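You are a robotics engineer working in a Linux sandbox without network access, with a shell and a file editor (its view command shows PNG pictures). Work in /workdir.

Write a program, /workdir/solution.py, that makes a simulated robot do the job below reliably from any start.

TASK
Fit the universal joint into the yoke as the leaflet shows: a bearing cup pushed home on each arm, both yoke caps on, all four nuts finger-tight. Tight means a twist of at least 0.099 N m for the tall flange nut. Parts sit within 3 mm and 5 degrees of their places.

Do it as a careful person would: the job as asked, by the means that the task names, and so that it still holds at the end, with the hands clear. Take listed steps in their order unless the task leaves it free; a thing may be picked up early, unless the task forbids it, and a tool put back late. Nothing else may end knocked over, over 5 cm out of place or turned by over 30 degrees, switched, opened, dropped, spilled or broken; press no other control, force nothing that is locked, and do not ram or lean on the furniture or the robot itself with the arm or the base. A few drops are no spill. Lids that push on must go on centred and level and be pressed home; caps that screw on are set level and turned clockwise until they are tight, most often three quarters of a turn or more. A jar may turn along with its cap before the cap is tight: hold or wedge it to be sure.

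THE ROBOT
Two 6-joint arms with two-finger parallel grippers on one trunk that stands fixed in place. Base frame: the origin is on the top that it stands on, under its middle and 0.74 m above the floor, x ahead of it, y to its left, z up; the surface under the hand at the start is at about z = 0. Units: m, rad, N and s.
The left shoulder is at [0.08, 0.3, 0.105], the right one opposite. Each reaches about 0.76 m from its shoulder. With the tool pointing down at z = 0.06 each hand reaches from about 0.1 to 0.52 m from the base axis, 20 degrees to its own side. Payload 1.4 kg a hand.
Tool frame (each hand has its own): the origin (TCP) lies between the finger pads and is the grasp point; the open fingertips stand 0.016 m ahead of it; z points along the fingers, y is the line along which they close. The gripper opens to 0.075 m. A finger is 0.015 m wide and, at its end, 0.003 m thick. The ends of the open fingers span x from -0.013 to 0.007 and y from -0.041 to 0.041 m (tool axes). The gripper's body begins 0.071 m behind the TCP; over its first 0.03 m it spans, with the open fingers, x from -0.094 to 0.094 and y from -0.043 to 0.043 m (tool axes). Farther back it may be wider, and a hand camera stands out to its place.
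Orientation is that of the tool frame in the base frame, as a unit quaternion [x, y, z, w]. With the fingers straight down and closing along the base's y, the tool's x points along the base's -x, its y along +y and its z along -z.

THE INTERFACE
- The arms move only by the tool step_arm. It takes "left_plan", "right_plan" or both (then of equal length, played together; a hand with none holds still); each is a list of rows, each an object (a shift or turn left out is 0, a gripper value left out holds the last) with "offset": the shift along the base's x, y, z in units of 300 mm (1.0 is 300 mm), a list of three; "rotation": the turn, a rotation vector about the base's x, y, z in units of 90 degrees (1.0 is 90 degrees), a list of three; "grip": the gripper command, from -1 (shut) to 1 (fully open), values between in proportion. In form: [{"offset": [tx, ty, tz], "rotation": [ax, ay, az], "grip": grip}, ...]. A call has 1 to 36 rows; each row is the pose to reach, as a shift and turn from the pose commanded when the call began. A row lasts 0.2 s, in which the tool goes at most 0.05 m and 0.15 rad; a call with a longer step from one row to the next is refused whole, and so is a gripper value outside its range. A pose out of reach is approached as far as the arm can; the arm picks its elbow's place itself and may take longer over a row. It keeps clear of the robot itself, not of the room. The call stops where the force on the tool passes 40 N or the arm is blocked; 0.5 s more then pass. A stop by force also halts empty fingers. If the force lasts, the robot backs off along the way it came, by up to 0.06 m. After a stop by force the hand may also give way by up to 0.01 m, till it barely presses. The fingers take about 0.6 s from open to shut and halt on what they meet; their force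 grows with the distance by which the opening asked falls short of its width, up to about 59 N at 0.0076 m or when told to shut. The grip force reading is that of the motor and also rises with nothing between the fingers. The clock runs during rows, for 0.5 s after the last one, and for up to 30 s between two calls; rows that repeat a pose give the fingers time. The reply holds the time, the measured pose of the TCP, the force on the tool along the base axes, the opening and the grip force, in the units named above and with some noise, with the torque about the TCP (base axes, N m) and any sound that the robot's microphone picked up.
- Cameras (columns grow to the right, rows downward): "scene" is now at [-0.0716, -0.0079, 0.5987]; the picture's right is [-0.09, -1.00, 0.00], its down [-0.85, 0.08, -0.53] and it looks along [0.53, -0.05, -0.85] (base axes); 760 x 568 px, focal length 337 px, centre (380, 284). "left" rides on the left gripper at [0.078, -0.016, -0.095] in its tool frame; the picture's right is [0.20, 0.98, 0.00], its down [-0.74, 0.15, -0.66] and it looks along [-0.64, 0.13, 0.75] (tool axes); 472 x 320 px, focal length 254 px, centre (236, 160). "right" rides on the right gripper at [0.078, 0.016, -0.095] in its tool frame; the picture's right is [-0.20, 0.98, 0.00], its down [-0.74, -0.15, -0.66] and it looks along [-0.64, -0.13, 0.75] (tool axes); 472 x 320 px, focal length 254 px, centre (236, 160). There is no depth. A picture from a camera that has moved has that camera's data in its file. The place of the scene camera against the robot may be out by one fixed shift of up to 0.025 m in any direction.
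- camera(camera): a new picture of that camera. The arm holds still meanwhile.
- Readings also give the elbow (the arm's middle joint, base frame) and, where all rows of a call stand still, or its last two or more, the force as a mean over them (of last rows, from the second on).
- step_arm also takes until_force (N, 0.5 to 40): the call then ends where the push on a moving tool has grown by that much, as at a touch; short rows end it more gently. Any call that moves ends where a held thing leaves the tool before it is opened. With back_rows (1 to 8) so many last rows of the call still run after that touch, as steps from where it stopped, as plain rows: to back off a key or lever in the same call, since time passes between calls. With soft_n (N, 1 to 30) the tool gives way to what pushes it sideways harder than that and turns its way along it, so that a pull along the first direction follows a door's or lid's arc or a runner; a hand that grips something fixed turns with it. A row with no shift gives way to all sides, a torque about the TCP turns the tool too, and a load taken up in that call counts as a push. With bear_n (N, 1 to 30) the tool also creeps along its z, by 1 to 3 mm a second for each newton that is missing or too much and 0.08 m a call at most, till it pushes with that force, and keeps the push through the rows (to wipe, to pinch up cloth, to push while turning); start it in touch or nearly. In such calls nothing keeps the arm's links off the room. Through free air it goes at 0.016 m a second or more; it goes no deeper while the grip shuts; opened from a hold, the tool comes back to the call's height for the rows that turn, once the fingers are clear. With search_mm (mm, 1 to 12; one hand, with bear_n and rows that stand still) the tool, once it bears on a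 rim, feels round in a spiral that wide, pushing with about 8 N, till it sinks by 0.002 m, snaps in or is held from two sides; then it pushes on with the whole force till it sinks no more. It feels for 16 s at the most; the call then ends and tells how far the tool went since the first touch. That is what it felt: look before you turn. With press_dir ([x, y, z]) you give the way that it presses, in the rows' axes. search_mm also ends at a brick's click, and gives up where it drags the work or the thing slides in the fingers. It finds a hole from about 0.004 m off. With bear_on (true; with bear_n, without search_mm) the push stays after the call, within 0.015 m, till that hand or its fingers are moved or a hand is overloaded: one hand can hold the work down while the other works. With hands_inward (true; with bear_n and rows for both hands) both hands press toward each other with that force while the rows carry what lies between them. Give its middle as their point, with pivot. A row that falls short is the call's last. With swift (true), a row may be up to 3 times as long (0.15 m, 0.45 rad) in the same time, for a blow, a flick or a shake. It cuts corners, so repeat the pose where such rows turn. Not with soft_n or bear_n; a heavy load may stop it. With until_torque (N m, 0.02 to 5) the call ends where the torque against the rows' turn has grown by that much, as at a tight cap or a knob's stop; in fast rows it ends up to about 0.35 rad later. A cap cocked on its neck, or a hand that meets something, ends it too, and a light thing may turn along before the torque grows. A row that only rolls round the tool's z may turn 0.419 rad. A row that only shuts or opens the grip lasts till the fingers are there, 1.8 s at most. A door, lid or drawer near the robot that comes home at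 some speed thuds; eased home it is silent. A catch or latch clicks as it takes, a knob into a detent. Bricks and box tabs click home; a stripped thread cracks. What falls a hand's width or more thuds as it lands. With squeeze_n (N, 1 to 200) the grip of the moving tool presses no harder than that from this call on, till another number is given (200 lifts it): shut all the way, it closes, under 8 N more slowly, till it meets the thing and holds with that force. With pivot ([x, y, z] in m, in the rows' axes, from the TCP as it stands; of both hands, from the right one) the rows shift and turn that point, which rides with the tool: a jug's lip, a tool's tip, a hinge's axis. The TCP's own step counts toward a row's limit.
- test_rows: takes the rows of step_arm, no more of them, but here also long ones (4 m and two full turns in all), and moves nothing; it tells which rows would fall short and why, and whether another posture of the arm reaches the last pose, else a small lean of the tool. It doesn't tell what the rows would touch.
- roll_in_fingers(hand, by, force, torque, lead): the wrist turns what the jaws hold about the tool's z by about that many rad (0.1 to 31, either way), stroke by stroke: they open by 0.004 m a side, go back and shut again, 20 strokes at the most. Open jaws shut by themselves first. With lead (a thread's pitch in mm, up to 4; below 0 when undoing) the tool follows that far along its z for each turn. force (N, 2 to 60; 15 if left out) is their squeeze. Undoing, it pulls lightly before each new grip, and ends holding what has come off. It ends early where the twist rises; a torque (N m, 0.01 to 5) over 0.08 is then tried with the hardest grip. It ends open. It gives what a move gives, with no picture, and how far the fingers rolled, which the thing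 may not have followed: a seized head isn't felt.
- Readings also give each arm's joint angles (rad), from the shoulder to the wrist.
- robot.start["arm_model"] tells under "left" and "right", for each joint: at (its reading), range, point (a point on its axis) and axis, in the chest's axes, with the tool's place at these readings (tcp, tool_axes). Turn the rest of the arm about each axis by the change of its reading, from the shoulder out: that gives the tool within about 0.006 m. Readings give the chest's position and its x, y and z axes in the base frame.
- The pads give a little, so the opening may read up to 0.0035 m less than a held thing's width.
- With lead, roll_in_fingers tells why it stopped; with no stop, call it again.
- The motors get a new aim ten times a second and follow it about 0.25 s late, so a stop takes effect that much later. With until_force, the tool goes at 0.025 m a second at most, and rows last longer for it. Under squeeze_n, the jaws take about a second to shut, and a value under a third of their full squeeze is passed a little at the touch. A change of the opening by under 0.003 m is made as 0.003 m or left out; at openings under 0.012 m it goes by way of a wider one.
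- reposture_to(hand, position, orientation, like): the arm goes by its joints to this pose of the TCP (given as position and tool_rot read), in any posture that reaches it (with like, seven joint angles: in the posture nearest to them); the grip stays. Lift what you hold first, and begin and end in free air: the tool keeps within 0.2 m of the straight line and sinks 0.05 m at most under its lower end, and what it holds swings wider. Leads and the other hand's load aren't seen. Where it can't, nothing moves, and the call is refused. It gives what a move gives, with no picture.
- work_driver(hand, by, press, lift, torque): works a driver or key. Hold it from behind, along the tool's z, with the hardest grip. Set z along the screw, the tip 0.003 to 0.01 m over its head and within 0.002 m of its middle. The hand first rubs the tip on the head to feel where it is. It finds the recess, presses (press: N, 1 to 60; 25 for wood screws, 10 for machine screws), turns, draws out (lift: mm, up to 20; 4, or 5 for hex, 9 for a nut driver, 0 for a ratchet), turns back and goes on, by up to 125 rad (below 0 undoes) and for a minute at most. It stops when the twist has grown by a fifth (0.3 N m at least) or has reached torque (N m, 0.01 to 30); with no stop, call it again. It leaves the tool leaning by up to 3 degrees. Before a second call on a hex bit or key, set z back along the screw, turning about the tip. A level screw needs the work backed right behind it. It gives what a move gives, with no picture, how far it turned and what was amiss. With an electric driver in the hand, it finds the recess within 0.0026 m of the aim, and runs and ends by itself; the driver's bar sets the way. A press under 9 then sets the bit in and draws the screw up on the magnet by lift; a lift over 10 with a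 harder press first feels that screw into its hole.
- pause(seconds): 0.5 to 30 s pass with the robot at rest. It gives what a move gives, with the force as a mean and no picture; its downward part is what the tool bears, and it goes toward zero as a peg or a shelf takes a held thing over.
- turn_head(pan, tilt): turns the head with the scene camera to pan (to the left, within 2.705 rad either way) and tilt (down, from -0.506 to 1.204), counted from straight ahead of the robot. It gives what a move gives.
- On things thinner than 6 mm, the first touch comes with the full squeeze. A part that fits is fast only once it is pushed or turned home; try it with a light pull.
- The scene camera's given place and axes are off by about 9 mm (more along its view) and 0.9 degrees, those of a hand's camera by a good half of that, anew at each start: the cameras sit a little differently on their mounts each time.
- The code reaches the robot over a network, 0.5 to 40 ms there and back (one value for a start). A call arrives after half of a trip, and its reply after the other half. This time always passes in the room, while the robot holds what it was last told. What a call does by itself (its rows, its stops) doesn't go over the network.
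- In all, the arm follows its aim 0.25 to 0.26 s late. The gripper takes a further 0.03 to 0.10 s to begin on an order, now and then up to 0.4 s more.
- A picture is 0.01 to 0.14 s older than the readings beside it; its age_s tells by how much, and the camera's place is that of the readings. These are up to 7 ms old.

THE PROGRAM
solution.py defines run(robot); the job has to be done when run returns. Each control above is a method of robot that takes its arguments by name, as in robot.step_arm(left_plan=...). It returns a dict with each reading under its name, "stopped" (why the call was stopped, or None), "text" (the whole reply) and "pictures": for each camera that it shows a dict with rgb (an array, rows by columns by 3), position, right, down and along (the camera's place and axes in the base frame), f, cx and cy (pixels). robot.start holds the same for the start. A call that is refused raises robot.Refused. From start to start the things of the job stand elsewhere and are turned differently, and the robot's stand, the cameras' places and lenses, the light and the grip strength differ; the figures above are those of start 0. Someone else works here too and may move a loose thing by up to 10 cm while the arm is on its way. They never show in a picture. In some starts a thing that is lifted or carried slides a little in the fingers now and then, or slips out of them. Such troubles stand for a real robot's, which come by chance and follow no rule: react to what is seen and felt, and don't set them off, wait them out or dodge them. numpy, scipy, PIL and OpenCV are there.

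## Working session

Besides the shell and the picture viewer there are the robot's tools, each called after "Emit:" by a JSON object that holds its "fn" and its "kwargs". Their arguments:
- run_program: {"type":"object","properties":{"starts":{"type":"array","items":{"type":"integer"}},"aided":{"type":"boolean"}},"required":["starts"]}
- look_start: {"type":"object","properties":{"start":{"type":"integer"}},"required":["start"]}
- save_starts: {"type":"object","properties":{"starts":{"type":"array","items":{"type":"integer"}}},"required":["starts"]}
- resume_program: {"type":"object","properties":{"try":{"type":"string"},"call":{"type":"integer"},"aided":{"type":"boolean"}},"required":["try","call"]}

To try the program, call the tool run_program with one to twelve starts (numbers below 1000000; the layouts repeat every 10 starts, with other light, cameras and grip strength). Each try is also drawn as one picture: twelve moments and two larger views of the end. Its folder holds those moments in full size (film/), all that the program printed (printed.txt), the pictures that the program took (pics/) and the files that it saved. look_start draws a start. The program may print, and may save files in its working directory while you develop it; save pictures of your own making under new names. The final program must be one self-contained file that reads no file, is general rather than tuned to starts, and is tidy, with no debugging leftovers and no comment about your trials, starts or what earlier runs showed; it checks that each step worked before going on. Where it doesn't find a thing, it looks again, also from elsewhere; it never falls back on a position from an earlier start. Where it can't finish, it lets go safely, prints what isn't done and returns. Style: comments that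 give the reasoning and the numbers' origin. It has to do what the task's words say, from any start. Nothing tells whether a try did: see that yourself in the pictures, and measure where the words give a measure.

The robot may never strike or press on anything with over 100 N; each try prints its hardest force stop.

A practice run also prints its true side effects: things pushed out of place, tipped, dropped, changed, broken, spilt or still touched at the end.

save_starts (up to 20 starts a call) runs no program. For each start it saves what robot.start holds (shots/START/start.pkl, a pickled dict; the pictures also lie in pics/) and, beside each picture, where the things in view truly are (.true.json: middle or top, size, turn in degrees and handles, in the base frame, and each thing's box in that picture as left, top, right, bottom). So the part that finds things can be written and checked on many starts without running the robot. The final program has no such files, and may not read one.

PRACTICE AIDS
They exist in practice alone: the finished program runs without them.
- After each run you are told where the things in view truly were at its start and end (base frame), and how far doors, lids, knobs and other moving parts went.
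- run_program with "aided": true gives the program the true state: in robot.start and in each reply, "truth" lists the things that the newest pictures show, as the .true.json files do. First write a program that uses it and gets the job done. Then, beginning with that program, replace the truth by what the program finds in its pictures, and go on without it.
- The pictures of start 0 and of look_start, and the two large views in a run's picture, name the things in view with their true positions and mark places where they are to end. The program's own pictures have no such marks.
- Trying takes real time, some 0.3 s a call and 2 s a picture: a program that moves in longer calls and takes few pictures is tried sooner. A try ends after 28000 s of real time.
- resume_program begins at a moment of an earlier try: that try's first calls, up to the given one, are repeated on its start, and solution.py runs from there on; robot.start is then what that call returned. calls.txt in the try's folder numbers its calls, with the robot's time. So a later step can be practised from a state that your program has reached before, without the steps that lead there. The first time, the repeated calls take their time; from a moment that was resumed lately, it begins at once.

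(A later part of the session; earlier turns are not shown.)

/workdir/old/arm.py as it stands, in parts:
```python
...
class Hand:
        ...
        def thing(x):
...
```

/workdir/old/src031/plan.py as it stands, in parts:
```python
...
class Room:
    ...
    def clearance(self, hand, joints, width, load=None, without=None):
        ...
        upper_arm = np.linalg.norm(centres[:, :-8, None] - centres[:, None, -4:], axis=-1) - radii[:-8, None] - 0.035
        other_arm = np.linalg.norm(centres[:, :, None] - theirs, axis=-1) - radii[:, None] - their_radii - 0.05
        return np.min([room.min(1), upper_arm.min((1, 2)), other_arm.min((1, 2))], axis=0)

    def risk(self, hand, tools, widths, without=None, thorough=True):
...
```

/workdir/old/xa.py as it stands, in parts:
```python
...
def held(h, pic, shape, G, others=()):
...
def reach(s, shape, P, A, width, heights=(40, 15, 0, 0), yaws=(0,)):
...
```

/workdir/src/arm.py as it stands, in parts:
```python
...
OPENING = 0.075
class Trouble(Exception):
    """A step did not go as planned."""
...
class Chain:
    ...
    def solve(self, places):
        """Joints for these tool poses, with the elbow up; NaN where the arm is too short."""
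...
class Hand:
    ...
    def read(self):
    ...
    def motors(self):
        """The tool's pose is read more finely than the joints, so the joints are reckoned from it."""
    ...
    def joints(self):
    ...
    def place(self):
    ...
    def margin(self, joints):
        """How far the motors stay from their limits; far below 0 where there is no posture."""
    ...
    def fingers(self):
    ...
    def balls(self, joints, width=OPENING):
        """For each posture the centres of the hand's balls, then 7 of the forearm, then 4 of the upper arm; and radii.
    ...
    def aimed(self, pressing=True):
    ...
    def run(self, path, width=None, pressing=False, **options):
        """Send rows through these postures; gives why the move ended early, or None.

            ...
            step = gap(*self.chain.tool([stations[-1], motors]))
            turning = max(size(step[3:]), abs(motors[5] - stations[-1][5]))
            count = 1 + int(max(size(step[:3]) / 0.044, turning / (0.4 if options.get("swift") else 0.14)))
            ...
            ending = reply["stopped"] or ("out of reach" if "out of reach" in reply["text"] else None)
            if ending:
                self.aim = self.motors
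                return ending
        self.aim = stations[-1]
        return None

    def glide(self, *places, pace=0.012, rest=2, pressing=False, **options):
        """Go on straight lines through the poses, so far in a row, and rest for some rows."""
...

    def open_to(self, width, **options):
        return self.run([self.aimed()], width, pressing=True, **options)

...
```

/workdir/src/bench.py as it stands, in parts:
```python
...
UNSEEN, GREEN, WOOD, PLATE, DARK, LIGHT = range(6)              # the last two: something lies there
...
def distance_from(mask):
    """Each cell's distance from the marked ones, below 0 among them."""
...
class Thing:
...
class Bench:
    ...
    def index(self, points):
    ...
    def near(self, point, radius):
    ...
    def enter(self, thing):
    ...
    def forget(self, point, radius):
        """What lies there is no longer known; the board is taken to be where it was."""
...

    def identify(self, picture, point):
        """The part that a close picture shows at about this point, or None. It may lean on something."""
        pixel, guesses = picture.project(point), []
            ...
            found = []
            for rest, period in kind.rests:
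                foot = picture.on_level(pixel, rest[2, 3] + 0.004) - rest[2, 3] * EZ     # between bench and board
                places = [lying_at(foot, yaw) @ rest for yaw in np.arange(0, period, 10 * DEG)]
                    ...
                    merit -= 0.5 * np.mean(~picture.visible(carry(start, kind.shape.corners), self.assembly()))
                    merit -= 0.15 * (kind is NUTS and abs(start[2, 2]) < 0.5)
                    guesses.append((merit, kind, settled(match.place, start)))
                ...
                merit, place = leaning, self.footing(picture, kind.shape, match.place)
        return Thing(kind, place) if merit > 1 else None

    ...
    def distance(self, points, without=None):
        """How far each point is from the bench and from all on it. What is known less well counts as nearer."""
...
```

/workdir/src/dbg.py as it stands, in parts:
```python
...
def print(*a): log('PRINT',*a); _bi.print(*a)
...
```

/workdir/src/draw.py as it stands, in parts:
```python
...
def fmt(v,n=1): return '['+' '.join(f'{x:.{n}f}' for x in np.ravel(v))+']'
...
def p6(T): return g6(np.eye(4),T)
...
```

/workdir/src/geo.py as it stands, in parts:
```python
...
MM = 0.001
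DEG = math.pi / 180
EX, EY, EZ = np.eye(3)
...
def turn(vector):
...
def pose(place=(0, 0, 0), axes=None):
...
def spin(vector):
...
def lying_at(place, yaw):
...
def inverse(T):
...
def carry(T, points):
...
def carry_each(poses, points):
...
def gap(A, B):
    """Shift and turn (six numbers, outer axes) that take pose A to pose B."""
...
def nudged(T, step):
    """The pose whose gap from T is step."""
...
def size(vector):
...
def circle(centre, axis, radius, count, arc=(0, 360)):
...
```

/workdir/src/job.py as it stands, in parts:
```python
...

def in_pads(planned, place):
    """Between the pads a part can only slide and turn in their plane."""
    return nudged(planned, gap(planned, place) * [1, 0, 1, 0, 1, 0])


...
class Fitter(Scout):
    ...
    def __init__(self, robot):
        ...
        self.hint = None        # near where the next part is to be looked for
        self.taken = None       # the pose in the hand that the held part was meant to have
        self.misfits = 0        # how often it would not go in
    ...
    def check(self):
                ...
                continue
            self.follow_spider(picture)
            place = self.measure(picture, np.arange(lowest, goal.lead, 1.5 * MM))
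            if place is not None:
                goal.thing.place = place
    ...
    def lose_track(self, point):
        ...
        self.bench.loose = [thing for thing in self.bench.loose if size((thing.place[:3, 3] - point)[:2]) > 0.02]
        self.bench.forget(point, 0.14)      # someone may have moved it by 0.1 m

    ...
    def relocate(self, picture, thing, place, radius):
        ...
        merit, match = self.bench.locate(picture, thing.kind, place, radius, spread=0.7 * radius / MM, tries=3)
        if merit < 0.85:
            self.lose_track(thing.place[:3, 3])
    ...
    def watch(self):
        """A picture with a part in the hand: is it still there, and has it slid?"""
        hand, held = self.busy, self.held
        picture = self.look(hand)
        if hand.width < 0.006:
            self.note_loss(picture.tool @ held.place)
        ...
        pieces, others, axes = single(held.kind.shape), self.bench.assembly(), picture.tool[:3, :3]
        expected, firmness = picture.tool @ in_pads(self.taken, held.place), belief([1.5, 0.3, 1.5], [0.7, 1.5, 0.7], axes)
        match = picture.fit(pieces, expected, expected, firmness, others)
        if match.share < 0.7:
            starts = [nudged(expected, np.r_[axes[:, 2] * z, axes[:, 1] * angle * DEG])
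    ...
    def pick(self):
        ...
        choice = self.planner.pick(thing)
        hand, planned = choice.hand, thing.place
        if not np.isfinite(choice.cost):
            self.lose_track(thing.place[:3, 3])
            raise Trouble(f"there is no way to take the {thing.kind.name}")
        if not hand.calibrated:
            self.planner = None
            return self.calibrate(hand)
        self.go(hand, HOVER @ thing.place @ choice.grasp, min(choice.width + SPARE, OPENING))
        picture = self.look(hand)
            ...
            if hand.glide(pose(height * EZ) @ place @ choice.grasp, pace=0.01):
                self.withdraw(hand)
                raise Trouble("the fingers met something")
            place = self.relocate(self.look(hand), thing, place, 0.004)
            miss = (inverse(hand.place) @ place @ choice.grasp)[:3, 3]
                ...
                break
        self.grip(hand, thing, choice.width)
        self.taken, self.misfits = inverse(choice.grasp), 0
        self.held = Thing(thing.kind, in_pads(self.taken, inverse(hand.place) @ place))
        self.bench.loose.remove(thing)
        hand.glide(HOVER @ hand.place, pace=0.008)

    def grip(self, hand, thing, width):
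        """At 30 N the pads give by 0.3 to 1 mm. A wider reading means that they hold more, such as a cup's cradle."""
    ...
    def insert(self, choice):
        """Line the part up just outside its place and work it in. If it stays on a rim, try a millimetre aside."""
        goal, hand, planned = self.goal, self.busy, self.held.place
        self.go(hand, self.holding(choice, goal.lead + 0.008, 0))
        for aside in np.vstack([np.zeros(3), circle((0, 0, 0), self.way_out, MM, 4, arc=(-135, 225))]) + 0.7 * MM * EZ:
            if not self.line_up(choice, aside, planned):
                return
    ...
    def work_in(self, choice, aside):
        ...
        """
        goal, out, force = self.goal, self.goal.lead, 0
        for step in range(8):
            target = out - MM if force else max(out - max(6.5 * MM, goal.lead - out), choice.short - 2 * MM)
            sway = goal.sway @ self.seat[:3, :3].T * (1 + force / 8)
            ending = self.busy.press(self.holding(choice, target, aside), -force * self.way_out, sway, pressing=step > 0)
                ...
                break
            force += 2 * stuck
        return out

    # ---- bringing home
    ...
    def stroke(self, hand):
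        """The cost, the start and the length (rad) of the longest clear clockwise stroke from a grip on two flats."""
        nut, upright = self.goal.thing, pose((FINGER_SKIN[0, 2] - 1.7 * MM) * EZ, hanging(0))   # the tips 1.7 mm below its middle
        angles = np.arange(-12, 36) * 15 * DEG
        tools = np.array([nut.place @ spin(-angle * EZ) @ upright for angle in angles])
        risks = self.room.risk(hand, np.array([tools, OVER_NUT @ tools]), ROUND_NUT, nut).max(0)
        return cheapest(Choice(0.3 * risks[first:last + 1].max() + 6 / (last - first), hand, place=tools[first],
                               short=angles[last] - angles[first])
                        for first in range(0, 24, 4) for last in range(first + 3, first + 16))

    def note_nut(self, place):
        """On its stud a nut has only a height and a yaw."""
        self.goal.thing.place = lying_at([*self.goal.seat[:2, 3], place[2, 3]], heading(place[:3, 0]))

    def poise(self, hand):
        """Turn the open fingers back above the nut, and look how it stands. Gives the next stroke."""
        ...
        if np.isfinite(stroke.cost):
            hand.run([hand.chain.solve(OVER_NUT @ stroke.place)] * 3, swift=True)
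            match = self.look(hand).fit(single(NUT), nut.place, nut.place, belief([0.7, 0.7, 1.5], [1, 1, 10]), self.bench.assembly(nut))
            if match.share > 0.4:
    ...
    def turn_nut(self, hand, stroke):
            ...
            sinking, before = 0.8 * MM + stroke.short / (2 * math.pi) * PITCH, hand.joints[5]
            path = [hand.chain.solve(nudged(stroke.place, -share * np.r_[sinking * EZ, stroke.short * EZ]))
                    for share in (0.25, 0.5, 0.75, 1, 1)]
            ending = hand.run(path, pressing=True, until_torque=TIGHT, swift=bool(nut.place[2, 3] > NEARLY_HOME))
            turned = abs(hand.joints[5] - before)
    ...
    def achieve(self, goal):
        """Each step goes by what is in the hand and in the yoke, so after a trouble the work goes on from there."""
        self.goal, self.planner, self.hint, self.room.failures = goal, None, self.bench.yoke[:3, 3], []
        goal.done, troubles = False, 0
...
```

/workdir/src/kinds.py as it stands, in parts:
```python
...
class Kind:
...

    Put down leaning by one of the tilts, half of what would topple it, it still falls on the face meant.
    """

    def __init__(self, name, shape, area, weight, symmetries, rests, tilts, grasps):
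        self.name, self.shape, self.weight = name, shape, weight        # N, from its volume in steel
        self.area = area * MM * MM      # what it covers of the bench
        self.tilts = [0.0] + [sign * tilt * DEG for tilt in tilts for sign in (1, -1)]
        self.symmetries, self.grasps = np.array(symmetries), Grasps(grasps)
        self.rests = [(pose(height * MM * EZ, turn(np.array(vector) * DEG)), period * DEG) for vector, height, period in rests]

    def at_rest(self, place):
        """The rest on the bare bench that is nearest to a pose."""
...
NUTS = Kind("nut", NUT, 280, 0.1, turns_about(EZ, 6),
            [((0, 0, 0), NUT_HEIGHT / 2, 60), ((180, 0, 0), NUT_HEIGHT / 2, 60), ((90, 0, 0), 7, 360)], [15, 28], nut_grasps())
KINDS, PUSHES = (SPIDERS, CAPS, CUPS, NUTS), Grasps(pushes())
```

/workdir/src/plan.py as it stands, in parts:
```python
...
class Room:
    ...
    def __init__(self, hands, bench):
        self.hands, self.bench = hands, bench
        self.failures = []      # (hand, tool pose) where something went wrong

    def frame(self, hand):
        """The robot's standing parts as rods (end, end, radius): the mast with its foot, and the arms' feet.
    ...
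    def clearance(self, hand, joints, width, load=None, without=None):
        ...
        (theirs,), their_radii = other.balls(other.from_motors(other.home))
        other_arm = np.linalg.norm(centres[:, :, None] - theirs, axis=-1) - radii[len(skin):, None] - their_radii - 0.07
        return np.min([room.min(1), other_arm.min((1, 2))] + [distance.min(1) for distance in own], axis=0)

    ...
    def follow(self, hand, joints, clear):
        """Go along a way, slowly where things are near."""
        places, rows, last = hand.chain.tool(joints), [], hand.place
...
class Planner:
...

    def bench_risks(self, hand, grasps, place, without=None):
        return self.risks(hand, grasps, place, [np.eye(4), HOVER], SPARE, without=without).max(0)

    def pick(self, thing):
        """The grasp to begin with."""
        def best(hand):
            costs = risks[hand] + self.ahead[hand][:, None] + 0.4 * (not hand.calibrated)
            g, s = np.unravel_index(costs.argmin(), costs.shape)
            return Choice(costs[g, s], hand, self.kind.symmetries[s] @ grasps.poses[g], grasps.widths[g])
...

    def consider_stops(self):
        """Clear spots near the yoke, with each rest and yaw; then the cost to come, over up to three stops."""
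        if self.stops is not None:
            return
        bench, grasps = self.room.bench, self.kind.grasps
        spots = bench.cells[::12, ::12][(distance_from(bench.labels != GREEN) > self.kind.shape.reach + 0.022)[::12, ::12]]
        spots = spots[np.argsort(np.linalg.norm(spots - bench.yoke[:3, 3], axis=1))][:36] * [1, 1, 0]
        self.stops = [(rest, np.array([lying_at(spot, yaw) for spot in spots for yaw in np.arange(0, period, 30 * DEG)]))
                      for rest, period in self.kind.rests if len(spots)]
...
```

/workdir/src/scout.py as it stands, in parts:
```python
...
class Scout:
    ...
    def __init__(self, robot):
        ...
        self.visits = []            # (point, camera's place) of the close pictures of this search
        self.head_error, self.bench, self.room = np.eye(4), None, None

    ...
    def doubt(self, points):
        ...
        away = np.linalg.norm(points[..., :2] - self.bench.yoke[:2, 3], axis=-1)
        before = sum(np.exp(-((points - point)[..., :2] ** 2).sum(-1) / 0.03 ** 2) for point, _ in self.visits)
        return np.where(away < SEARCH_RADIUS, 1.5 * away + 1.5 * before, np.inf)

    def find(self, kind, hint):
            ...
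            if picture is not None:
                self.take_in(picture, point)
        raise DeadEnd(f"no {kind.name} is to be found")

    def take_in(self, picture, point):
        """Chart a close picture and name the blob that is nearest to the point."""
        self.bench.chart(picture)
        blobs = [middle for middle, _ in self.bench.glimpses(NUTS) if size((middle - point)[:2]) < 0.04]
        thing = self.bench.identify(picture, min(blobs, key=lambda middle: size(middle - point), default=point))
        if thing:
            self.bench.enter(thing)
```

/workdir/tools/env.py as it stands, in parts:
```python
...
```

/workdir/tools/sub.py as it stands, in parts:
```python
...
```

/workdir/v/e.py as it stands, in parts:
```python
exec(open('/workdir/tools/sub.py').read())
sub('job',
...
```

```bash
cd /workdir && cp -r src old/src039 && cat > v/ed.py <<'E'
exec(open('/workdir/tools/sub.py').read())
sub('kinds',
('''    Put down leaning by one of the tilts, half of what would topple it, it still falls on the face meant.
    """

    def __init__(self, name, shape, area, weight, symmetries, rests, tilts, grasps):
''','''    Put down leaning by one of the tilts, half of what would topple it, it still falls on the face meant.
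    In the last rest it may be found turned about its own z by one of the rolls.
    """

    def __init__(self, name, shape, area, weight, symmetries, rests, tilts, grasps, rolls=()):
'''),
('''for vector, height, period in rests]
''','''for vector, height, period in rests]
        self.looks = self.rests + [(self.rests[-1][0] @ spin(roll * DEG * EZ), self.rests[-1][1]) for roll in rolls]
'''),
('''((90, 0, 0), 7, 360)], [15, 28], nut_grasps())''','''((90, 0, 0), 7, 360)], [15, 28],
            nut_grasps(), rolls=[-20, 20])'''))
sub('bench',
('''    def identify(self, picture, point):
''','''    def identify(self, picture, point, least=1.0):
'''),
('for rest, period in kind.rests:\n                foot','for rest, period in kind.looks:\n                foot'),
('merit -= 0.15 * (kind is NUTS','merit -= 0.1 * (kind is NUTS'),
('if merit > 1 else None','if merit > least else None'))
sub('arm',
('''turning = max(size(step[3:]), abs(motors[5] - stations[-1][5]))''','''turning = max(size(step[3:]), np.abs(motors - stations[-1])[[0, 5]].sum())'''),
('''    def open_to(self''','''    def roll(self, place, **options):
        """Roll to a pose near by, the way round that the last joint allows, with the TCP on a straight line."""
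        ends = np.array([self.aimed(options.get("pressing", False)), self.chain.solve(place)])
        tools = self.chain.tool(np.linspace(*ends, 2 + int(np.abs(ends[1] - ends[0])[[0, 5]].sum() / 0.33)))
        tools[:, :3, 3] = np.linspace(*tools[[0, -1], :3, 3], len(tools))
        return self.run([*self.chain.solve(tools[1:]), ends[1], ends[1]], swift=True, **options)

    def open_to(self'''),
('''    def roll(self, place, **options):''','''    def roll(self, place):'''),
('''self.aimed(options.get("pressing", False)), self.chain.solve(place)])''','''self.joints, self.chain.solve(place)])'''),
('''ends[1], ends[1]], swift=True, **options)''','''ends[1], ends[1]], swift=True)'''))
sub('plan',
('''        self.failures = []      # (hand, tool pose) where something went wrong
''','''        self.failures = []      # (hand, tool pose) where something went wrong
        self.stoppages = []     # the balls of an arm where a move of it was stopped
'''),
('''their_radii - 0.07
''','''their_radii - 0.05
        own += [np.linalg.norm(centres - stopped, axis=-1).max(1, keepdims=True) - 0.02 for stopped in self.stoppages]
'''),
('''        """Go along a way, slowly where things are near."""''','''        """Go along a way, slowly where things are near. After a stop, go back some 60 mm of it."""'''),
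('''        if ending:
            raise Trouble(ending)
''','''        if ending:
            self.stoppages.append(hand.balls(hand.joints)[0])
            reached = np.linalg.norm(joints - hand.joints, axis=1).argmin()
            hand.run(list(joints[reached::-3][:5]))
            raise Trouble(ending)
'''),
('''    def bench_risks(self, hand, grasps, place, without=None):
        return self.risks(hand, grasps, place, [np.eye(4), HOVER], SPARE, without=without).max(0)
''','''    def bench_risks(self, hand, grasps, place, without=None):
        """The hand's camera has to see the part past the yoke."""
        risks = self.risks(hand, grasps, place, [np.eye(4), HOVER], SPARE, without=without).max(0)
        some, back = np.isfinite(risks), inverse(self.room.bench.yoke)
        eyes = (back @ place @ self.kind.symmetries @ grasps.poses[:, None] @ hand.mount)[some][:, :3, 3]
        risks[some] += 3 * YOKE.hides(carry(back, place[:3, 3]), eyes, 0.004)
        return risks
'''),
('''    def consider_stops(self):
        """Clear spots near the yoke, with each rest and yaw; then the cost to come, over up to three stops."""
        if self.stops is not None:
            return
        bench, grasps = self.room.bench, self.kind.grasps
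        spots = bench.cells[::12, ::12][(distance_from(bench.labels != GREEN) > self.kind.shape.reach + 0.022)[::12, ::12]]
        spots = spots[np.argsort(np.linalg.norm(spots - bench.yoke[:3, 3], axis=1))][:36] * [1, 1, 0]
''','''    def pinch(self, thing):
        """Any grip across the middle of a part, however it may then sit in the fingers."""
        options = grid(range(0, 360, 10), range(-40, 61, 10), range(-30, 31, 15)) * DEG
        tools = np.array([pose(thing.place[:3, 3], hanging(yaw, pitch) @ turn(lean * EX)) for yaw, pitch, lean in options])
        tools = pose(1.5 * MM * EZ) @ tools @ pose(-12 * MM * EZ)
        return cheapest(Choice(cost + 0.4 * (not hand.calibrated), hand, inverse(thing.place) @ tool, width)
                        for hand in self.room.hands for width in (0.032, 0.05, OPENING)
                        for cost, tool in zip(self.room.risk(hand, np.array([tools, HOVER @ tools]), width).max(0)
                                              + np.abs(options[:, 1:]) @ [0.5, 2], tools))

    def spots(self):
        """Clear points of the bench near the yoke."""
        bench = self.room.bench
        spots = bench.cells[::12, ::12][(distance_from(bench.labels != GREEN) > self.kind.shape.reach + 0.022)[::12, ::12]]
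        return spots[np.argsort(np.linalg.norm(spots - bench.yoke[:3, 3], axis=1))][:36] * [1, 1, 0]

    def clear_of_all(self, hand, place, grasp, width):
        """Where to leave a pinched part as it lay: far from other things and within easy reach."""
        lowest = carry(place, self.kind.shape.corners)[:, 2].min()
        level = pose(-place[:3, 3] * [1, 1, 0] - lowest * EZ) @ place
        places = np.array([lying_at(spot, yaw * DEG) @ level for spot in self.spots() for yaw in range(0, 360, 30)]).reshape(-1, 4, 4)
        crowding = 0.05 / np.maximum(distance_from(self.room.bench.labels != GREEN)[self.room.bench.index(places[:, :3, 3])], MM)
        risks = self.room.risk(hand, np.array([places, HOVER @ places]) @ grasp, width).max(0) + crowding
        return cheapest(Choice(cost + 3 * size((one - self.seat)[:2, 3]), hand, place=one) for cost, one in zip(risks, places))

    def consider_stops(self):
        """Clear spots with each rest and yaw; then the cost to come, over up to three stops."""
        if self.stops is not None:
            return
        grasps, spots = self.kind.grasps, self.spots()
'''))
sub('scout',
('''        self.head_error, self.bench''','''        self.blanks = []            # points where a close picture showed no part
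        self.head_error, self.bench'''),
('''        before = sum(np.exp(-((points - point)[..., :2] ** 2).sum(-1) / 0.03 ** 2) for point, _ in self.visits)
        return np.where(away < SEARCH_RADIUS, 1.5 * away + 1.5 * before, np.inf)''',
'''        looks = [(point, 1.0) for point, _ in self.visits] + [(point, 0.5) for point in self.blanks]
        before = sum(weight * np.exp(-((points - point)[..., :2] ** 2).sum(-1) / 0.03 ** 2) for point, weight in looks)
        return np.where(away < SEARCH_RADIUS, 1.5 * away + before, np.inf)'''),
('''                self.take_in(picture, point)''','''                self.take_in(picture, point, 1 - 0.007 * attempt)'''),
('''    def take_in(self, picture, point):
        """Chart a close picture and name the blob that is nearest to the point."""''','''    def take_in(self, picture, point, least):
        """Chart a close picture and name the blob that is nearest to the point, if its merit is so high."""'''),
('''default=point))
        if thing:
            self.bench.enter(thing)''','''default=point), least)
        if thing:
            self.bench.enter(thing)
        else:
            self.blanks.append(point)'''))
sub('job',
('''def in_pads(planned, place):
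    """Between the pads a part can only slide and turn in their plane."""
    return nudged(planned, gap(planned, place) * [1, 0, 1, 0, 1, 0])''','''def in_pads(planned, place, share=1.0):
    """Between the pads a part can only slide and turn in their plane."""
    return nudged(planned, share * gap(planned, place) * [1, 0, 1, 0, 1, 0])'''),
('''# the pose in the hand that the held part was meant to have''','''# the held part's pose in the hand when it was gripped, or when it last slid'''),
('''        self.bench.forget(point, 0.14)''','''        self.blanks = [blank for blank in self.blanks if size((blank - point)[:2]) > 0.14]
        self.bench.forget(point, 0.14)'''),
('if merit < 0.85:','if merit < 0.7:'),
('''        """A picture with a part in the hand: is it still there, and has it slid?"""''','''        """A picture with a part in the hand: is it still there, and has it slid?

        Pictures tell little along the line of sight, so the pose at the grip keeps a pull on the estimate.
        """'''),
('''        expected, firmness = picture.tool @ in_pads(self.taken, held.place), belief([1.5, 0.3, 1.5], [0.7, 1.5, 0.7], axes)
        match = picture.fit(pieces, expected, expected, firmness, others)
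''','''        expected, firmness = picture.tool @ in_pads(self.taken, held.place, 0.6), belief([1.5, 0.3, 1.5], [0.7, 1.5, 0.7], axes)
        match = picture.fit(pieces, picture.tool @ held.place, expected, firmness, others)
'''),
('''        self.follow_spider(picture)
        return picture
''','''        if apart(self.taken, held.place, 0.025) > 0.004:
            self.taken = in_pads(self.taken, held.place)
        self.follow_spider(picture)
        return picture
'''),
('''        hand, planned = choice.hand, thing.place
        if not np.isfinite(choice.cost):
            self.lose_track(thing.place[:3, 3])
            raise Trouble(f"there is no way to take the {thing.kind.name}")
''','''        awkward = choice.cost > DEAD_COST / 2
        if awkward:
            choice = self.planner.pinch(thing)
        hand, planned = choice.hand, thing.place
        if not np.isfinite(choice.cost):
            self.lose_track(thing.place[:3, 3])
            raise Trouble(f"there is no way to take the {thing.kind.name}")
'''),
('''self.go(hand, HOVER @ thing.place @ choice.grasp, min(choice.width + SPARE, OPENING))''','''self.go(hand, HOVER @ thing.place @ choice.grasp, choice.width if awkward else min(choice.width + SPARE, OPENING))'''),
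('''        self.grip(hand, thing, choice.width)
        self.taken, self.misfits = inverse(choice.grasp), 0
        self.held = Thing(thing.kind, in_pads(self.taken, inverse(hand.place) @ place))
''','''        if awkward:
            return self.move_clear(thing, choice)
        self.grip(hand, thing, choice.width)
        self.taken, self.misfits = in_pads(inverse(choice.grasp), inverse(hand.place) @ place), 0
        self.held = Thing(thing.kind, self.taken)
'''),
('''    def grip(self, hand''','''    def move_clear(self, thing, choice):
        """Bring a part that lies too close to something into the open, where it is looked for anew."""
        hand, spot = choice.hand, self.planner.clear_of_all(choice.hand, thing.place, choice.grasp, choice.width)
        if not np.isfinite(spot.cost):
            raise Trouble(f"there is no clear spot for the {thing.kind.name}")
        hand.open_to(0, squeeze_n=30)
        self.bench.loose.remove(thing)
        self.taken = inverse(choice.grasp)
        self.held = Thing(thing.kind, self.taken)
        hand.glide(HOVER @ hand.place, pace=0.008)
        self.go(hand, HOVER @ spot.place @ choice.grasp)
        hand.glide(spot.place @ choice.grasp, pace=0.008)
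        point, self.held = (spot.place if hand.width > 0.006 else thing.place)[:3, 3], None
        hand.open_to(choice.width)
        self.withdraw(hand)
        self.lose_track(point)

    def grip(self, hand'''),
('''            self.withdraw(hand)
            raise Trouble(f"the fingers did not close''','''            self.withdraw(hand)
            self.lose_track(thing.place[:3, 3])
            raise Trouble(f"the fingers did not close'''),
('''If it stays on a rim, try a millimetre aside."""''','''

        If it stays on a rim, it most likely sits nearer to the camera than it seems to, or farther from it.
        """'''),
('''        for aside in np.vstack([np.zeros(3), circle((0, 0, 0), self.way_out, MM, 4, arc=(-135, 225))]) + 0.7 * MM * EZ:
''','''        sight = np.cross(self.way_out, np.cross(hand.place[:3, :3] @ SIGHT, self.way_out))
        for aside in (np.outer([0, -1.6, 1.6, -3.2, 3.2], sight) + 0.7 * EZ) * MM:
'''),
('''        goal, out, force = self.goal, self.goal.lead, 0
        for step in range(8):
            target = out - MM if force else max(out - max(6.5 * MM, goal.lead - out), choice.short - 2 * MM)
''','''        goal, out, force, stride = self.goal, self.goal.lead, 0, 6.5 * MM
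        for step in range(10):
            target = max(out - stride, choice.short - 2 * MM)
'''),
('''            force += 2 * stuck
''','''            force += 2 * stuck
            stride = MM if stuck else before - out if force else max(6.5 * MM, goal.lead - out)
'''),
('''        """The cost, the start and the length (rad) of the longest clear clockwise stroke from a grip on two flats."""
        nut, upright = self.goal.thing, pose((FINGER_SKIN[0, 2] - 1.7 * MM) * EZ, hanging(0))   # the tips 1.7 mm below its middle
        angles = np.arange(-12, 36) * 15 * DEG
        tools = np.array([nut.place @ spin(-angle * EZ) @ upright for angle in angles])
        risks = self.room.risk(hand, np.array([tools, OVER_NUT @ tools]), ROUND_NUT, nut).max(0)
        return cheapest(Choice(0.3 * risks[first:last + 1].max() + 6 / (last - first), hand, place=tools[first],
                               short=angles[last] - angles[first])
                        for first in range(0, 24, 4) for last in range(first + 3, first + 16))
''','''        """The cost, the start and the length (rad) of the longest clear clockwise stroke from a grip on two flats.

        The tips stand 1.7 mm below the nut's middle. Far out, the wrist's range calls for a little lean.
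        """
        nut, angles, choices = self.goal.thing, np.arange(-12, 36) * 15 * DEG, []
        for pitch, cost in ((0, 0.0), (7 * DEG, 0.5)):
            grasp = pose(-1.7 * MM * EZ, hanging(0, pitch)) @ pose(-FINGER_SKIN[0] * EZ)
            tools = np.array([nut.place @ spin(-angle * EZ) @ grasp for angle in angles])
            risks = self.room.risk(hand, np.array([tools, OVER_NUT @ tools]), ROUND_NUT, nut).max(0)
            choices += [Choice(cost + 0.3 * risks[first:last + 1].max() + 6 / (last - first), hand, place=tools[first],
                               short=angles[last] - angles[first])
                        for first in range(0, 24, 4) for last in range(first + 3, first + 16)]
        return cheapest(choices)
'''),
('''            hand.run([hand.chain.solve(OVER_NUT @ stroke.place)] * 3, swift=True)
''','''            hand.roll(OVER_NUT @ stroke.place)
'''),
('''            path = [hand.chain.solve(nudged(stroke.place, -share * np.r_[sinking * EZ, stroke.short * EZ]))
                    for share in (0.25, 0.5, 0.75, 1, 1)]
''','''            shares = [*np.linspace(0, 1, 1 + round(stroke.short / (15 * DEG)))[1:], 1]
            path = [hand.chain.solve(nudged(nut.place, -share * np.r_[sinking * EZ, stroke.short * EZ]) @ inverse(nut.place) @ stroke.place)
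                    for share in shares]
'''),
('''self.goal, self.planner, self.hint, self.room.failures = goal, None, self.bench.yoke[:3, 3], []''','''self.goal, self.planner, self.hint = goal, None, self.bench.yoke[:3, 3]
        self.room.failures, self.room.stoppages = [], []'''))
E
python3 v/ed.py && cat > tools/t52.py <<'E'
import sys;A=sys.argv[1:];sys.argv=['x','[]']
exec(open('/workdir/tools/lib.py').read());exec(open('/workdir/tools/t14.py').read())
for n,gi,p in ((0,7,(154,-135)),(3,6,(20,165))):
    f=setup(n);b=f.bench;g=f.goal=f.goals[gi]; P=Planner(f.room,g,f.seat)
    th=min(b.loose,key=lambda t:size(t.place[:2,3]*1e3-p)); t=time.time()
    c=P.pick(th); print(n,p6(th.place),'pick',c.cost)
    c=P.pinch(th); print('pinch',c.cost,c.hand and c.hand.side,c.width,time.time()-t)
    if np.isfinite(c.cost):
        q=c.hand.chain.solve(th.place@c.grasp); print(p6(th.place@c.grasp),fmt(q/DEG,0)); print(PARTS); print(parts(f.room,c.hand,q,c.width).round())
        s=P.clear_of_all(c.hand,th.place,c.grasp,c.width); print(s.cost,p6(s.place),time.time()-t)
f=setup(4);b=f.bench
for g in f.goals: g.thing=Thing(g.kind,g.seat); b.fitted.append(g.thing)
f.goal=g
for h in f.hands: s=f.stroke(h); print(s.cost,s.short/DEG,p6(s.place))
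E
python3 tools/t52.py
```

```text
0 [154.2 -135.0 7.0 -42.5 -100.2 100.2] pick inf
pinch inf right 0.032 4.883829355239868
3 [20.4 164.9 10.0 -0.0 -0.0 -102.0] pick inf
pinch 0.4992998044201443 left 0.075 4.6076765060424805
[21.1 162.9 23.3 -98.4 -140.6 -8.6] [-90 -4 135 58 3 -20]
fingers body other foot knuckle mast Rplate Rpost Lplate Lpost shoulder upper
[[  6.  51. 276.   7.   9.  16. 185. 228.   8.  48.  30.  41.]]
1.2270570949956314 [76.0 -40.0 9.5 0.0 0.0 -42.0] 4.726507902145386
1.1350310896419524 210.0 [301.1 0.4 113.2 -172.3 44.4 10.5]
1.2094745647496832 180.0 [297.7 0.3 113.2 -46.4 166.9 2.8]
```

```bash
cd /workdir && cat > tools/t53.py <<'E'
import sys;A=sys.argv[1:];sys.argv=['x','[]']
exec(open('/workdir/tools/lib.py').read());exec(open('/workdir/tools/t14.py').read())
f=setup(0);b=f.bench;g=f.goal=f.goals[7]; P=Planner(f.room,g,f.seat)
thing=min(b.loose,key=lambda t:size(t.place[:2,3]*1e3-(154,-135))); print(p6(inverse(b.yoke)@thing.place))
print(json.dumps([t for t in json.load(open(glob.glob('shots/0/pics/*scene*.true.json')[0]))['things'] if 'nut' in t['name']]))
options = grid(range(0, 360, 10), range(-40, 61, 10), range(-30, 31, 15)) * DEG
tools = np.array([pose(thing.place[:3, 3], hanging(yaw, pitch) @ turn(lean * EX)) for yaw, pitch, lean in options])
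tools = pose(1.5 * MM * EZ) @ tools @ pose(-12 * MM * EZ)
print(PARTS)
for h in f.hands:
    q=h.chain.solve(tools); ok=h.margin(q)>0.05
    c=parts(f.room,h,q[ok],0.032); o=np.argsort(-c.min(1))[:8]
    for k in o: print(h.side,c[k].round(1),options[ok][k]/DEG)
print(YOKE.distance(carry(inverse(b.yoke)@thing.place,NUT.corners)).min())
E
python3 tools/t53.py; python3 - <<'E'
import json,glob
for n in (0,10,20,30,1,11,21):
    for t in json.load(open(glob.glob(f'/workdir/shots/{n}/pics/*scene*.true.json')[0]))['things']:
        if 'nut' in t['name'] and t['tilt']>30: print(n,t['centre'],t['yaw'],t['tilt'],t['size'])
E
```

```text
[-30.5 -63.4 7.0 -1.2 -126.7 126.7]
[{"name": "tall flange nut", "centre": [0.385, -0.044, 0.007], "size": [0.016, 0.016, 0.013], "yaw": 90.0, "tilt": 0, "foot_top_z": [0.0, 0.013], "box": [371, 247, 378, 256]}, {"name": "tall flange nut", "centre": [0.409, -0.232, 0.007], "size": [0.016, 0.016, 0.013], "yaw": 94.0, "tilt": 0, "foot_top_z": [0.0, 0.013], "box": [452, 233, 460, 242]}, {"name": "tall flange nut", "centre": [0.159, -0.143, 0.007], "size": [0.016, 0.016, 0.013], "yaw": 134.0, "tilt": 90, "foot_top_z": [-0.003, 0.018], "box": [432, 339, 442, 350]}, {"name": "tall flange nut", "centre": [0.328, -0.377, 0.015], "size": [0.016, 0.016, 0.013], "yaw": 149.0, "tilt": 0, "foot_top_z": [0.008, 0.021], "box": [527, 256, 537, 265]}]
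fingers body other foot knuckle mast Rplate Rpost Lplate Lpost shoulder upper
right [ -0.4  18.4 321.6  95.5 105.8  96.7  -0.9  58.3 284.9 327.4  41.5  56.5] [20. 40.  0.]
right [ -1.2  15.  325.2  75.4  78.5  94.7  10.7  64.5 278.5 330.2  42.5  57.5] [160.   0.  15.]
right [ -1.2  13.5 335.1  73.   66.9  78.6  24.4  60.5 259.1 318.8  38.6  53.6] [310.   0. -15.]
right [ -1.2  14.1 312.5  71.5  74.5  90.4  18.7  70.4 266.9 317.6  50.6  65.6] [150.   0.  15.]
right [ -1.2  13.1 288.2  64.6  71.9  89.1  24.6  68.9 249.9 293.1  54.1  69.1] [130.   0.  15.]
right [ -1.2   7.9 347.1  76.   70.   82.2  26.2  67.9 271.  331.   45.9  60.9] [320.   0. -15.]
right [ -1.2  13.4 300.1  70.6  74.4  90.   24.2  71.9 257.2 305.2  52.4  67.4] [140.   0.  15.]
right [ -1.2   4.5 258.8  52.2  60.4  78.7  35.9  27.8 222.3 262.2   9.4  24.4] [100.   0.  15.]
left [  2.8   9.   25.  115.4 125.  114.   26.6  53.5 250.9 251.6 286.3 188.8] [230.  10.   0.]
left [ -0.1   0.3  58.2 113.8 117.2 131.5  44.8  64.2 263.4 250.6 319.  190.5] [210.  20.   0.]
left [ -0.2  24.7  20.4  94.4 104.8  80.6   3.7  39.2 234.8 249.7 270.6 194.6] [230.   0. -15.]
left [ -0.2  19.9  31.7  92.7 102.5  79.1   9.   42.2 245.3 247.9 280.7 196.4] [220.   0. -15.]
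left [ -0.4  12.6  25.1 114.  123.6 114.9  22.9  55.2 237.1 251.6 273.  189.4] [240.  10.   0.]
left [ -0.5   5.3   1.6 105.6 113.9  93.2   5.7  35.2 255.8 252.3 321.7 183.5] [210.   0.   0.]
left [  2.8  -0.7  25.4 115.2 122.9 113.3  26.7  49.2 260.6 251.6 302.1 187.9] [220.  10.   0.]
left [ -0.4  -0.9  26.3 109.3 114.6 112.7  25.5  48.4 260.6 251.6 319.5 187. ] [210.  10.   0.]
0.004756592
0 [0.159, -0.143, 0.007] 134.0 90 [0.016, 0.016, 0.013]
10 [0.159, -0.143, 0.007] 134.0 90 [0.016, 0.016, 0.013]
20 [0.159, -0.143, 0.007] 134.0 90 [0.016, 0.016, 0.013]
30 [0.159, -0.143, 0.007] 134.0 90 [0.016, 0.016, 0.013]
11 [0.275, -0.183, 0.007] 37.0 93 [0.016, 0.016, 0.013]
```

```bash
cd /workdir && cat > v/ed.py <<'E'
exec(open('/workdir/tools/sub.py').read())
between('plan','    def pinch(self, thing):','    def spots(self):','''    def pinch(self, thing):
        """Any grip across the middle of a part, however it may then sit in the fingers."""
        options = grid(np.arange(0, 360, 10) * DEG, np.arange(-40, 61, 10) * DEG, np.arange(-24, 25, 12) * DEG, (-3 * MM, 0, 3 * MM))
        tools = np.array([pose(thing.place[:3, 3], hanging(yaw, pitch) @ turn(lean * EX)) @ pose((x, 0, -12 * MM))
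                          for yaw, pitch, lean, x in options])
        ground, shut = carry(thing.place, self.kind.shape.corners)[:, 2].min(), self.kind.grasps.widths.min()
        choices = []
        for hand, width in itertools.product(self.room.hands, np.linspace(shut, 2 * self.kind.shape.reach, 3) + SPARE):
            width, raised = min(width, OPENING), tools.copy()
            lift = np.maximum(ground + 4 * MM - carry_each(tools, finger_points(width))[..., 2].min(1), 0)
            raised[:, 2, 3] += lift
            costs = self.room.risk(hand, np.array([raised, HOVER @ raised]), width).max(0) + 200 * lift + np.abs(options) @ [0, 0.5, 1, 50]
            some = np.isfinite(costs)
            costs = costs[some] + self.room.risk(hand, raised[some], shut, thing) + 0.4 * (not hand.calibrated)
            choices += [Choice(cost, hand, inverse(thing.place) @ tool, width) for cost, tool in zip(costs, raised[some])]
        return cheapest(choices)

''')
sub('plan',('''        other_arm = np.linalg.norm(centres[:, :, None] - theirs, axis=-1) - radii[len(skin):, None] - their_radii - 0.05
''','''        their_radii = their_radii + 0.01 + 0.1 * np.linalg.norm(theirs - other.chain.base - 0.1 * EZ, axis=1)   # it may be 5 degrees off
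        other_arm = np.linalg.norm(centres[:, :, None] - theirs, axis=-1) - radii[len(skin):, None] - their_radii
'''))
E
python3 v/ed.py; python3 tools/t52.py
```

```text
0 [154.2 -135.0 7.0 -42.5 -100.2 100.2] pick 10.878738939762115
pinch 2.0158408434804778 left 0.030963746938829154 14.882868766784668
[150.3 -134.3 22.5 162.6 43.6 4.6] [-85 36 81 52 -5 66]
fingers body other foot knuckle mast Rplate Rpost Lplate Lpost shoulder upper
[[  2.   6.  32.  90.  98.  83.  10.  44. 264. 248. 299. 195.]]
1.5389342491878297 [124.0 8.0 7.9 -16.7 -118.7 118.7] 15.006402015686035
3 [20.4 164.9 10.0 -0.0 -0.0 -102.0] pick inf
pinch 0.8416083124135072 left 0.075 12.62627649307251
[21.1 162.9 21.8 -98.4 -140.6 -8.6] [-90 -4 135 58 3 -20]
fingers body other foot knuckle mast Rplate Rpost Lplate Lpost shoulder upper
[[  5.  50. 276.   6.   9.  16. 184. 228.   9.  48.  30.  41.]]
1.296756443624174 [76.0 -40.0 9.5 0.0 0.0 -42.0] 12.740462064743042
1.1350310896419524 210.0 [301.1 0.4 113.2 -172.3 44.4 10.5]
1.2094745647496832 180.0 [297.7 0.3 113.2 -46.4 166.9 2.8]
```

```bash
cd /workdir && cat > tools/t54.py <<'E'
import sys;A=sys.argv[1:];sys.argv=['x','[]']
exec(open('/workdir/tools/lib.py').read());exec(open('/workdir/tools/t14.py').read())
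for n,gi,p in ((0,7,(154,-135)),(3,6,(20,165))):
    f=setup(n);b=f.bench;g=f.goal=f.goals[gi]
    for gg in f.goals[:gi]: gg.thing=Thing(gg.kind,gg.seat); b.fitted.append(gg.thing)
    P=Planner(f.room,g,f.seat)
    th=min(b.loose,key=lambda t:size(t.place[:2,3]*1e3-p)); t=time.time(); print(PARTS)
    corners=carry(th.place,th.kind.shape.corners); ground=corners[:,2].min(); mid=th.place[:3,3]
    for h in range(0,360,15):
        way=turn(h*DEG*EZ)[:,0]; L=0.06
        lane=(np.maximum(corners,[-9,-9,ground+0.005])+np.linspace(0.01,L,6)[:,None,None]*way).reshape(-1,3)
        d=b.distance(lane,th).min()
        if d<0.001: continue
        contact=mid+way*((corners-mid)@way).min(); contact[2]=ground+0.006
        tools=lying_at(contact-0.005*way,h*DEG)@PUSHES.poses
        best=[]
        for hand in f.hands:
            r=f.room.risk(hand,np.array([tools,HOVER@tools]),0.0).max(0); s=np.isfinite(r)
            if not s.any(): continue
            r=np.maximum(r[s],f.room.risk(hand,np.array([pose(way*x)@tools[s] for x in (L/2,L)]),0.0,th).max(0))
            best.append((r.min(),hand.side,np.isfinite(r).sum(),parts(f.room,hand,hand.chain.solve(tools[s][r.argmin()]),0.0)[0].round()))
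        b.loose.remove(th); c=P.pick(Thing(th.kind,pose(way*L)@th.place)).cost; b.loose.append(th)
        print(h,'then %.1f'%c,*[f'| {x[1]} {x[0]:.1f} n{x[2]} {fmt(x[3],0)}' for x in best if np.isfinite(x[0])])
    print(time.time()-t)
E
python3 tools/t54.py
```

```text
fingers body other foot knuckle mast Rplate Rpost Lplate Lpost shoulder upper
135 then 2.2 | right 1.9 n1 [2 25 395 115 113 127 18 34 319 380 13 28]
150 then 2.2
165 then 2.3
180 then 4.2
195 then 6.3
210 then 6.6
225 then inf
240 then inf
255 then inf
270 then inf
285 then inf
300 then inf
315 then inf | right 1.3 n1 [2 36 286 31 24 7 8 36 235 281 23 38]
3.1049044132232666
fingers body other foot knuckle mast Rplate Rpost Lplate Lpost shoulder upper
0 then 1.1
15 then 1.1 | left 0.4 n1 [4 26 391 48 50 51 289 328 42 53 35 46]
30 then 1.1 | left 2.2 n1 [1 30 371 17 24 21 254 296 67 78 57 50]
45 then inf | left 0.5 n2 [4 32 337 27 9 16 219 276 69 104 81 96]
60 then inf
75 then inf
90 then inf | right 1.2 n1 [1 7 150 15 28 37 206 217 68 131 235 200] | left 1.3 n1 [1 7 258 15 4 3 155 216 68 131 110 118]
105 then inf | right 0.4 n2 [3 52 104 19 8 15 224 223 60 118 248 199] | left 0.9 n1 [2 39 234 9 14 21 133 185 67 129 107 119]
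120 then 4.9 | right 0.8 n1 [2 39 116 33 39 44 232 229 58 116 258 202] | left 0.4 n6 [4 51 242 15 21 39 160 201 55 80 60 69]
135 then 4.6 | right 0.7 n2 [2 33 152 8 18 30 167 183 54 124 193 178] | left 0.4 n2 [4 52 266 40 46 64 186 229 44 85 66 78]
150 then 1.2 | right 0.6 n2 [2 33 136 29 11 24 194 205 42 113 224 194] | left 0.4 n2 [4 46 295 59 62 80 216 261 28 81 59 74]
165 then 1.5 | right 0.6 n3 [2 33 117 26 8 19 223 226 28 99 261 208] | left 0.8 n1 [2 39 284 27 34 54 195 245 31 28 7 13]
180 then 1.1 | right 0.5 n2 [3 37 106 47 47 56 228 228 28 96 262 205] | left 0.6 n2 [3 37 284 27 12 26 180 237 28 96 74 88]
195 then 1.0 | right 0.4 n1 [3 37 97 59 45 55 251 241 18 83 301 208] | left 0.8 n1 [2 39 365 93 103 120 265 332 12 17 2 12]
210 then 1.5
225 then 4.9
240 then inf
255 then inf
270 then inf
285 then 1.7
300 then 1.5
315 then 1.5
330 then 1.4
345 then 1.1
9.05845308303833
```

```bash
cd /workdir && cat > tools/t54.py <<'E'
import sys;A=sys.argv[1:];sys.argv=['x','[]']
exec(open('/workdir/tools/lib.py').read());exec(open('/workdir/tools/t14.py').read())
options = grid(np.arange(0, 360, 15) * DEG, np.arange(-40, 61, 10) * DEG, np.arange(-45, 46, 15) * DEG)
axes=np.array([hanging(yaw, pitch) @ turn(lean * EX) for yaw,pitch,lean in options])
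base=np.array([pose(-R@FINGER_SKIN[0]*0-R[:,2]*0.016,R) for R in axes]); skin=carry_each(base,finger_points(0))
base[:,2,3]-=skin[...,2].min(1); skin=carry_each(base,finger_points(0))
for n,gi,p in ((0,7,(154,-135)),(3,6,(20,165))):
    f=setup(n);b=f.bench;g=f.goal=f.goals[gi]
    for gg in f.goals[:gi]: gg.thing=Thing(gg.kind,gg.seat); b.fitted.append(gg.thing)
    P=Planner(f.room,g,f.seat)
    th=min(b.loose,key=lambda t:size(t.place[:2,3]*1e3-p)); t=time.time(); print(PARTS)
    corners=carry(th.place,th.kind.shape.corners); ground=corners[:,2].min(); mid=th.place[:3,3]
    for h in range(0,360,15):
        way=turn(h*DEG*EZ)[:,0]; L=0.06
        lane=(np.maximum(corners,[-9,-9,ground+0.005])+np.linspace(0.01,L,6)[:,None,None]*way).reshape(-1,3)
        d=b.distance(lane,th).min()
        if d<0.001: continue
        b.loose.remove(th); c=P.pick(Thing(th.kind,pose(way*L)@th.place)).cost; b.loose.append(th)
        if c>6: continue
        contact=mid+way*((corners-mid)@way).min(); contact[2]=ground+0.004
        ahead=np.where(skin[...,2]<corners[:,2].max()-ground,skin@way,-1).max(1)
        tools=base.copy(); tools[:,:3,3]+=contact-(ahead[:,None]+0.006)*way
        best=[]
        for hand in f.hands:
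            r=f.room.risk(hand,tools,0.0); s=np.isfinite(r)
            if not s.any(): continue
            r=np.maximum(r[s],f.room.risk(hand,np.array([pose(x)@tools[s] for x in (0.035*EZ,way*L/2,way*L)]),0.0,th).max(0)); k=r.argmin()
            best.append((r.min(),hand.side,(r<1).sum(),parts(f.room,hand,hand.chain.solve(tools[s][k]),0.0)[0].round(),options[s][k]/DEG,ahead[s][k]*1e3))
        print(h,'then %.1f'%c,*[f'| {x[1]} {x[0]:.1f} n{x[2]} {fmt(x[3],0)} {fmt(x[4],0)} {x[5]:.0f}' for x in best if np.isfinite(x[0])])
    print(time.time()-t)
E
python3 tools/t54.py
```

```text
fingers body other foot knuckle mast Rplate Rpost Lplate Lpost shoulder upper
135 then 2.2 | right 0.5 n39 [3 6 291 85 83 84 5 68 244 290 49 64] [15 40 15] 21 | left 0.4 n3 [3 4 63 104 96 78 13 55 234 240 275 208] [225 10 -30] 18
150 then 2.2 | right 0.5 n12 [3 3 393 145 148 163 40 71 321 380 49 64] [135 30 15] 7
165 then 2.3
180 then 4.2
4.4670538902282715
fingers body other foot knuckle mast Rplate Rpost Lplate Lpost shoulder upper
0 then 1.1 | right 0.3 n55 [4 38 73 25 33 14 214 235 42 85 262 208] [150 30 15] 14 | left 0.4 n27 [5 21 306 15 25 38 206 257 17 68 50 65] [315 -20 15] 44
15 then 1.1 | right 0.3 n52 [4 42 85 16 22 7 203 232 52 96 252 207] [150 30 15] 12 | left 0.4 n29 [4 30 295 20 23 6 204 247 38 84 62 77] [330 -10 0] 25
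30 then 1.1 | right 0.3 n42 [5 49 74 21 17 13 240 236 46 71 273 204] [45 20 -15] 10 | left 0.4 n29 [4 41 281 13 16 8 191 233 46 96 74 89] [330 -10 0] 21
120 then 4.9 | right 0.3 n63 [4 44 99 18 21 38 189 221 55 101 236 200] [150 30 15] 6 | left 0.4 n44 [5 54 253 31 35 54 175 217 54 97 78 89] [315 -10 0] 7
135 then 4.6 | right 0.3 n66 [4 44 90 27 33 50 200 225 44 90 247 203] [150 30 15] 6 | left 0.4 n47 [5 53 265 40 46 64 186 229 44 85 67 78] [315 -10 0] 7
150 then 1.2 | right 0.3 n63 [5 44 84 27 34 41 184 226 32 75 232 204] [135 30 15] 8 | left 0.4 n40 [4 51 277 47 53 71 196 240 33 75 57 69] [315 -10 0] 7
165 then 1.5 | right 0.3 n61 [4 44 70 40 48 57 218 234 26 71 265 207] [150 30 15] 8 | left 0.4 n36 [5 47 286 51 57 75 203 248 24 69 52 64] [315 -10 0] 7
180 then 1.1 | right 0.3 n66 [4 44 65 48 57 63 226 235 19 64 273 208] [150 30 15] 10 | left 0.4 n42 [4 43 313 57 65 83 232 279 17 23 6 16] [300 -10 15] 6
195 then 1.0 | right 0.3 n82 [4 44 57 59 69 69 238 237 8 53 284 208] [150 30 15] 10 | left 0.4 n49 [4 27 324 82 88 105 244 291 9 60 38 53] [330 -10 0] 8
210 then 1.5 | right 0.4 n21 [4 5 120 94 92 101 254 248 8 76 331 208] [15 -30 -30] 7 | left 0.7 n5 [4 21 345 57 44 55 251 310 8 74 53 67] [15 -20 -30] 7
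225 then 4.9
285 then 1.7 | left 1.5 n0 [5 1 436 83 91 75 317 366 7 47 29 36] [180 -20 15] 11
300 then 1.5 | right 0.3 n17 [4 39 41 26 38 18 241 243 11 38 289 207] [135 30 15] 18 | left 1.2 n0 [4 29 328 29 2 3 216 269 4 39 17 32] [195 20 30] 25
315 then 1.5 | right 0.3 n28 [4 40 56 12 24 8 227 241 24 52 275 208] [135 30 15] 16 | left 0.4 n4 [4 30 319 39 13 13 213 265 5 31 15 30] [210 20 30] 25
330 then 1.4 | right 0.3 n36 [5 36 55 36 49 17 234 239 26 67 282 208] [150 30 15] 16 | left 0.4 n6 [4 23 308 24 9 10 201 253 14 56 35 50] [315 -20 0] 37
345 then 1.1 | right 0.3 n49 [5 36 64 33 41 19 222 236 34 76 271 208] [150 30 15] 15 | left 0.4 n19 [5 24 306 22 22 6 211 256 21 65 43 58] [315 -10 0] 27
19.70508599281311
```

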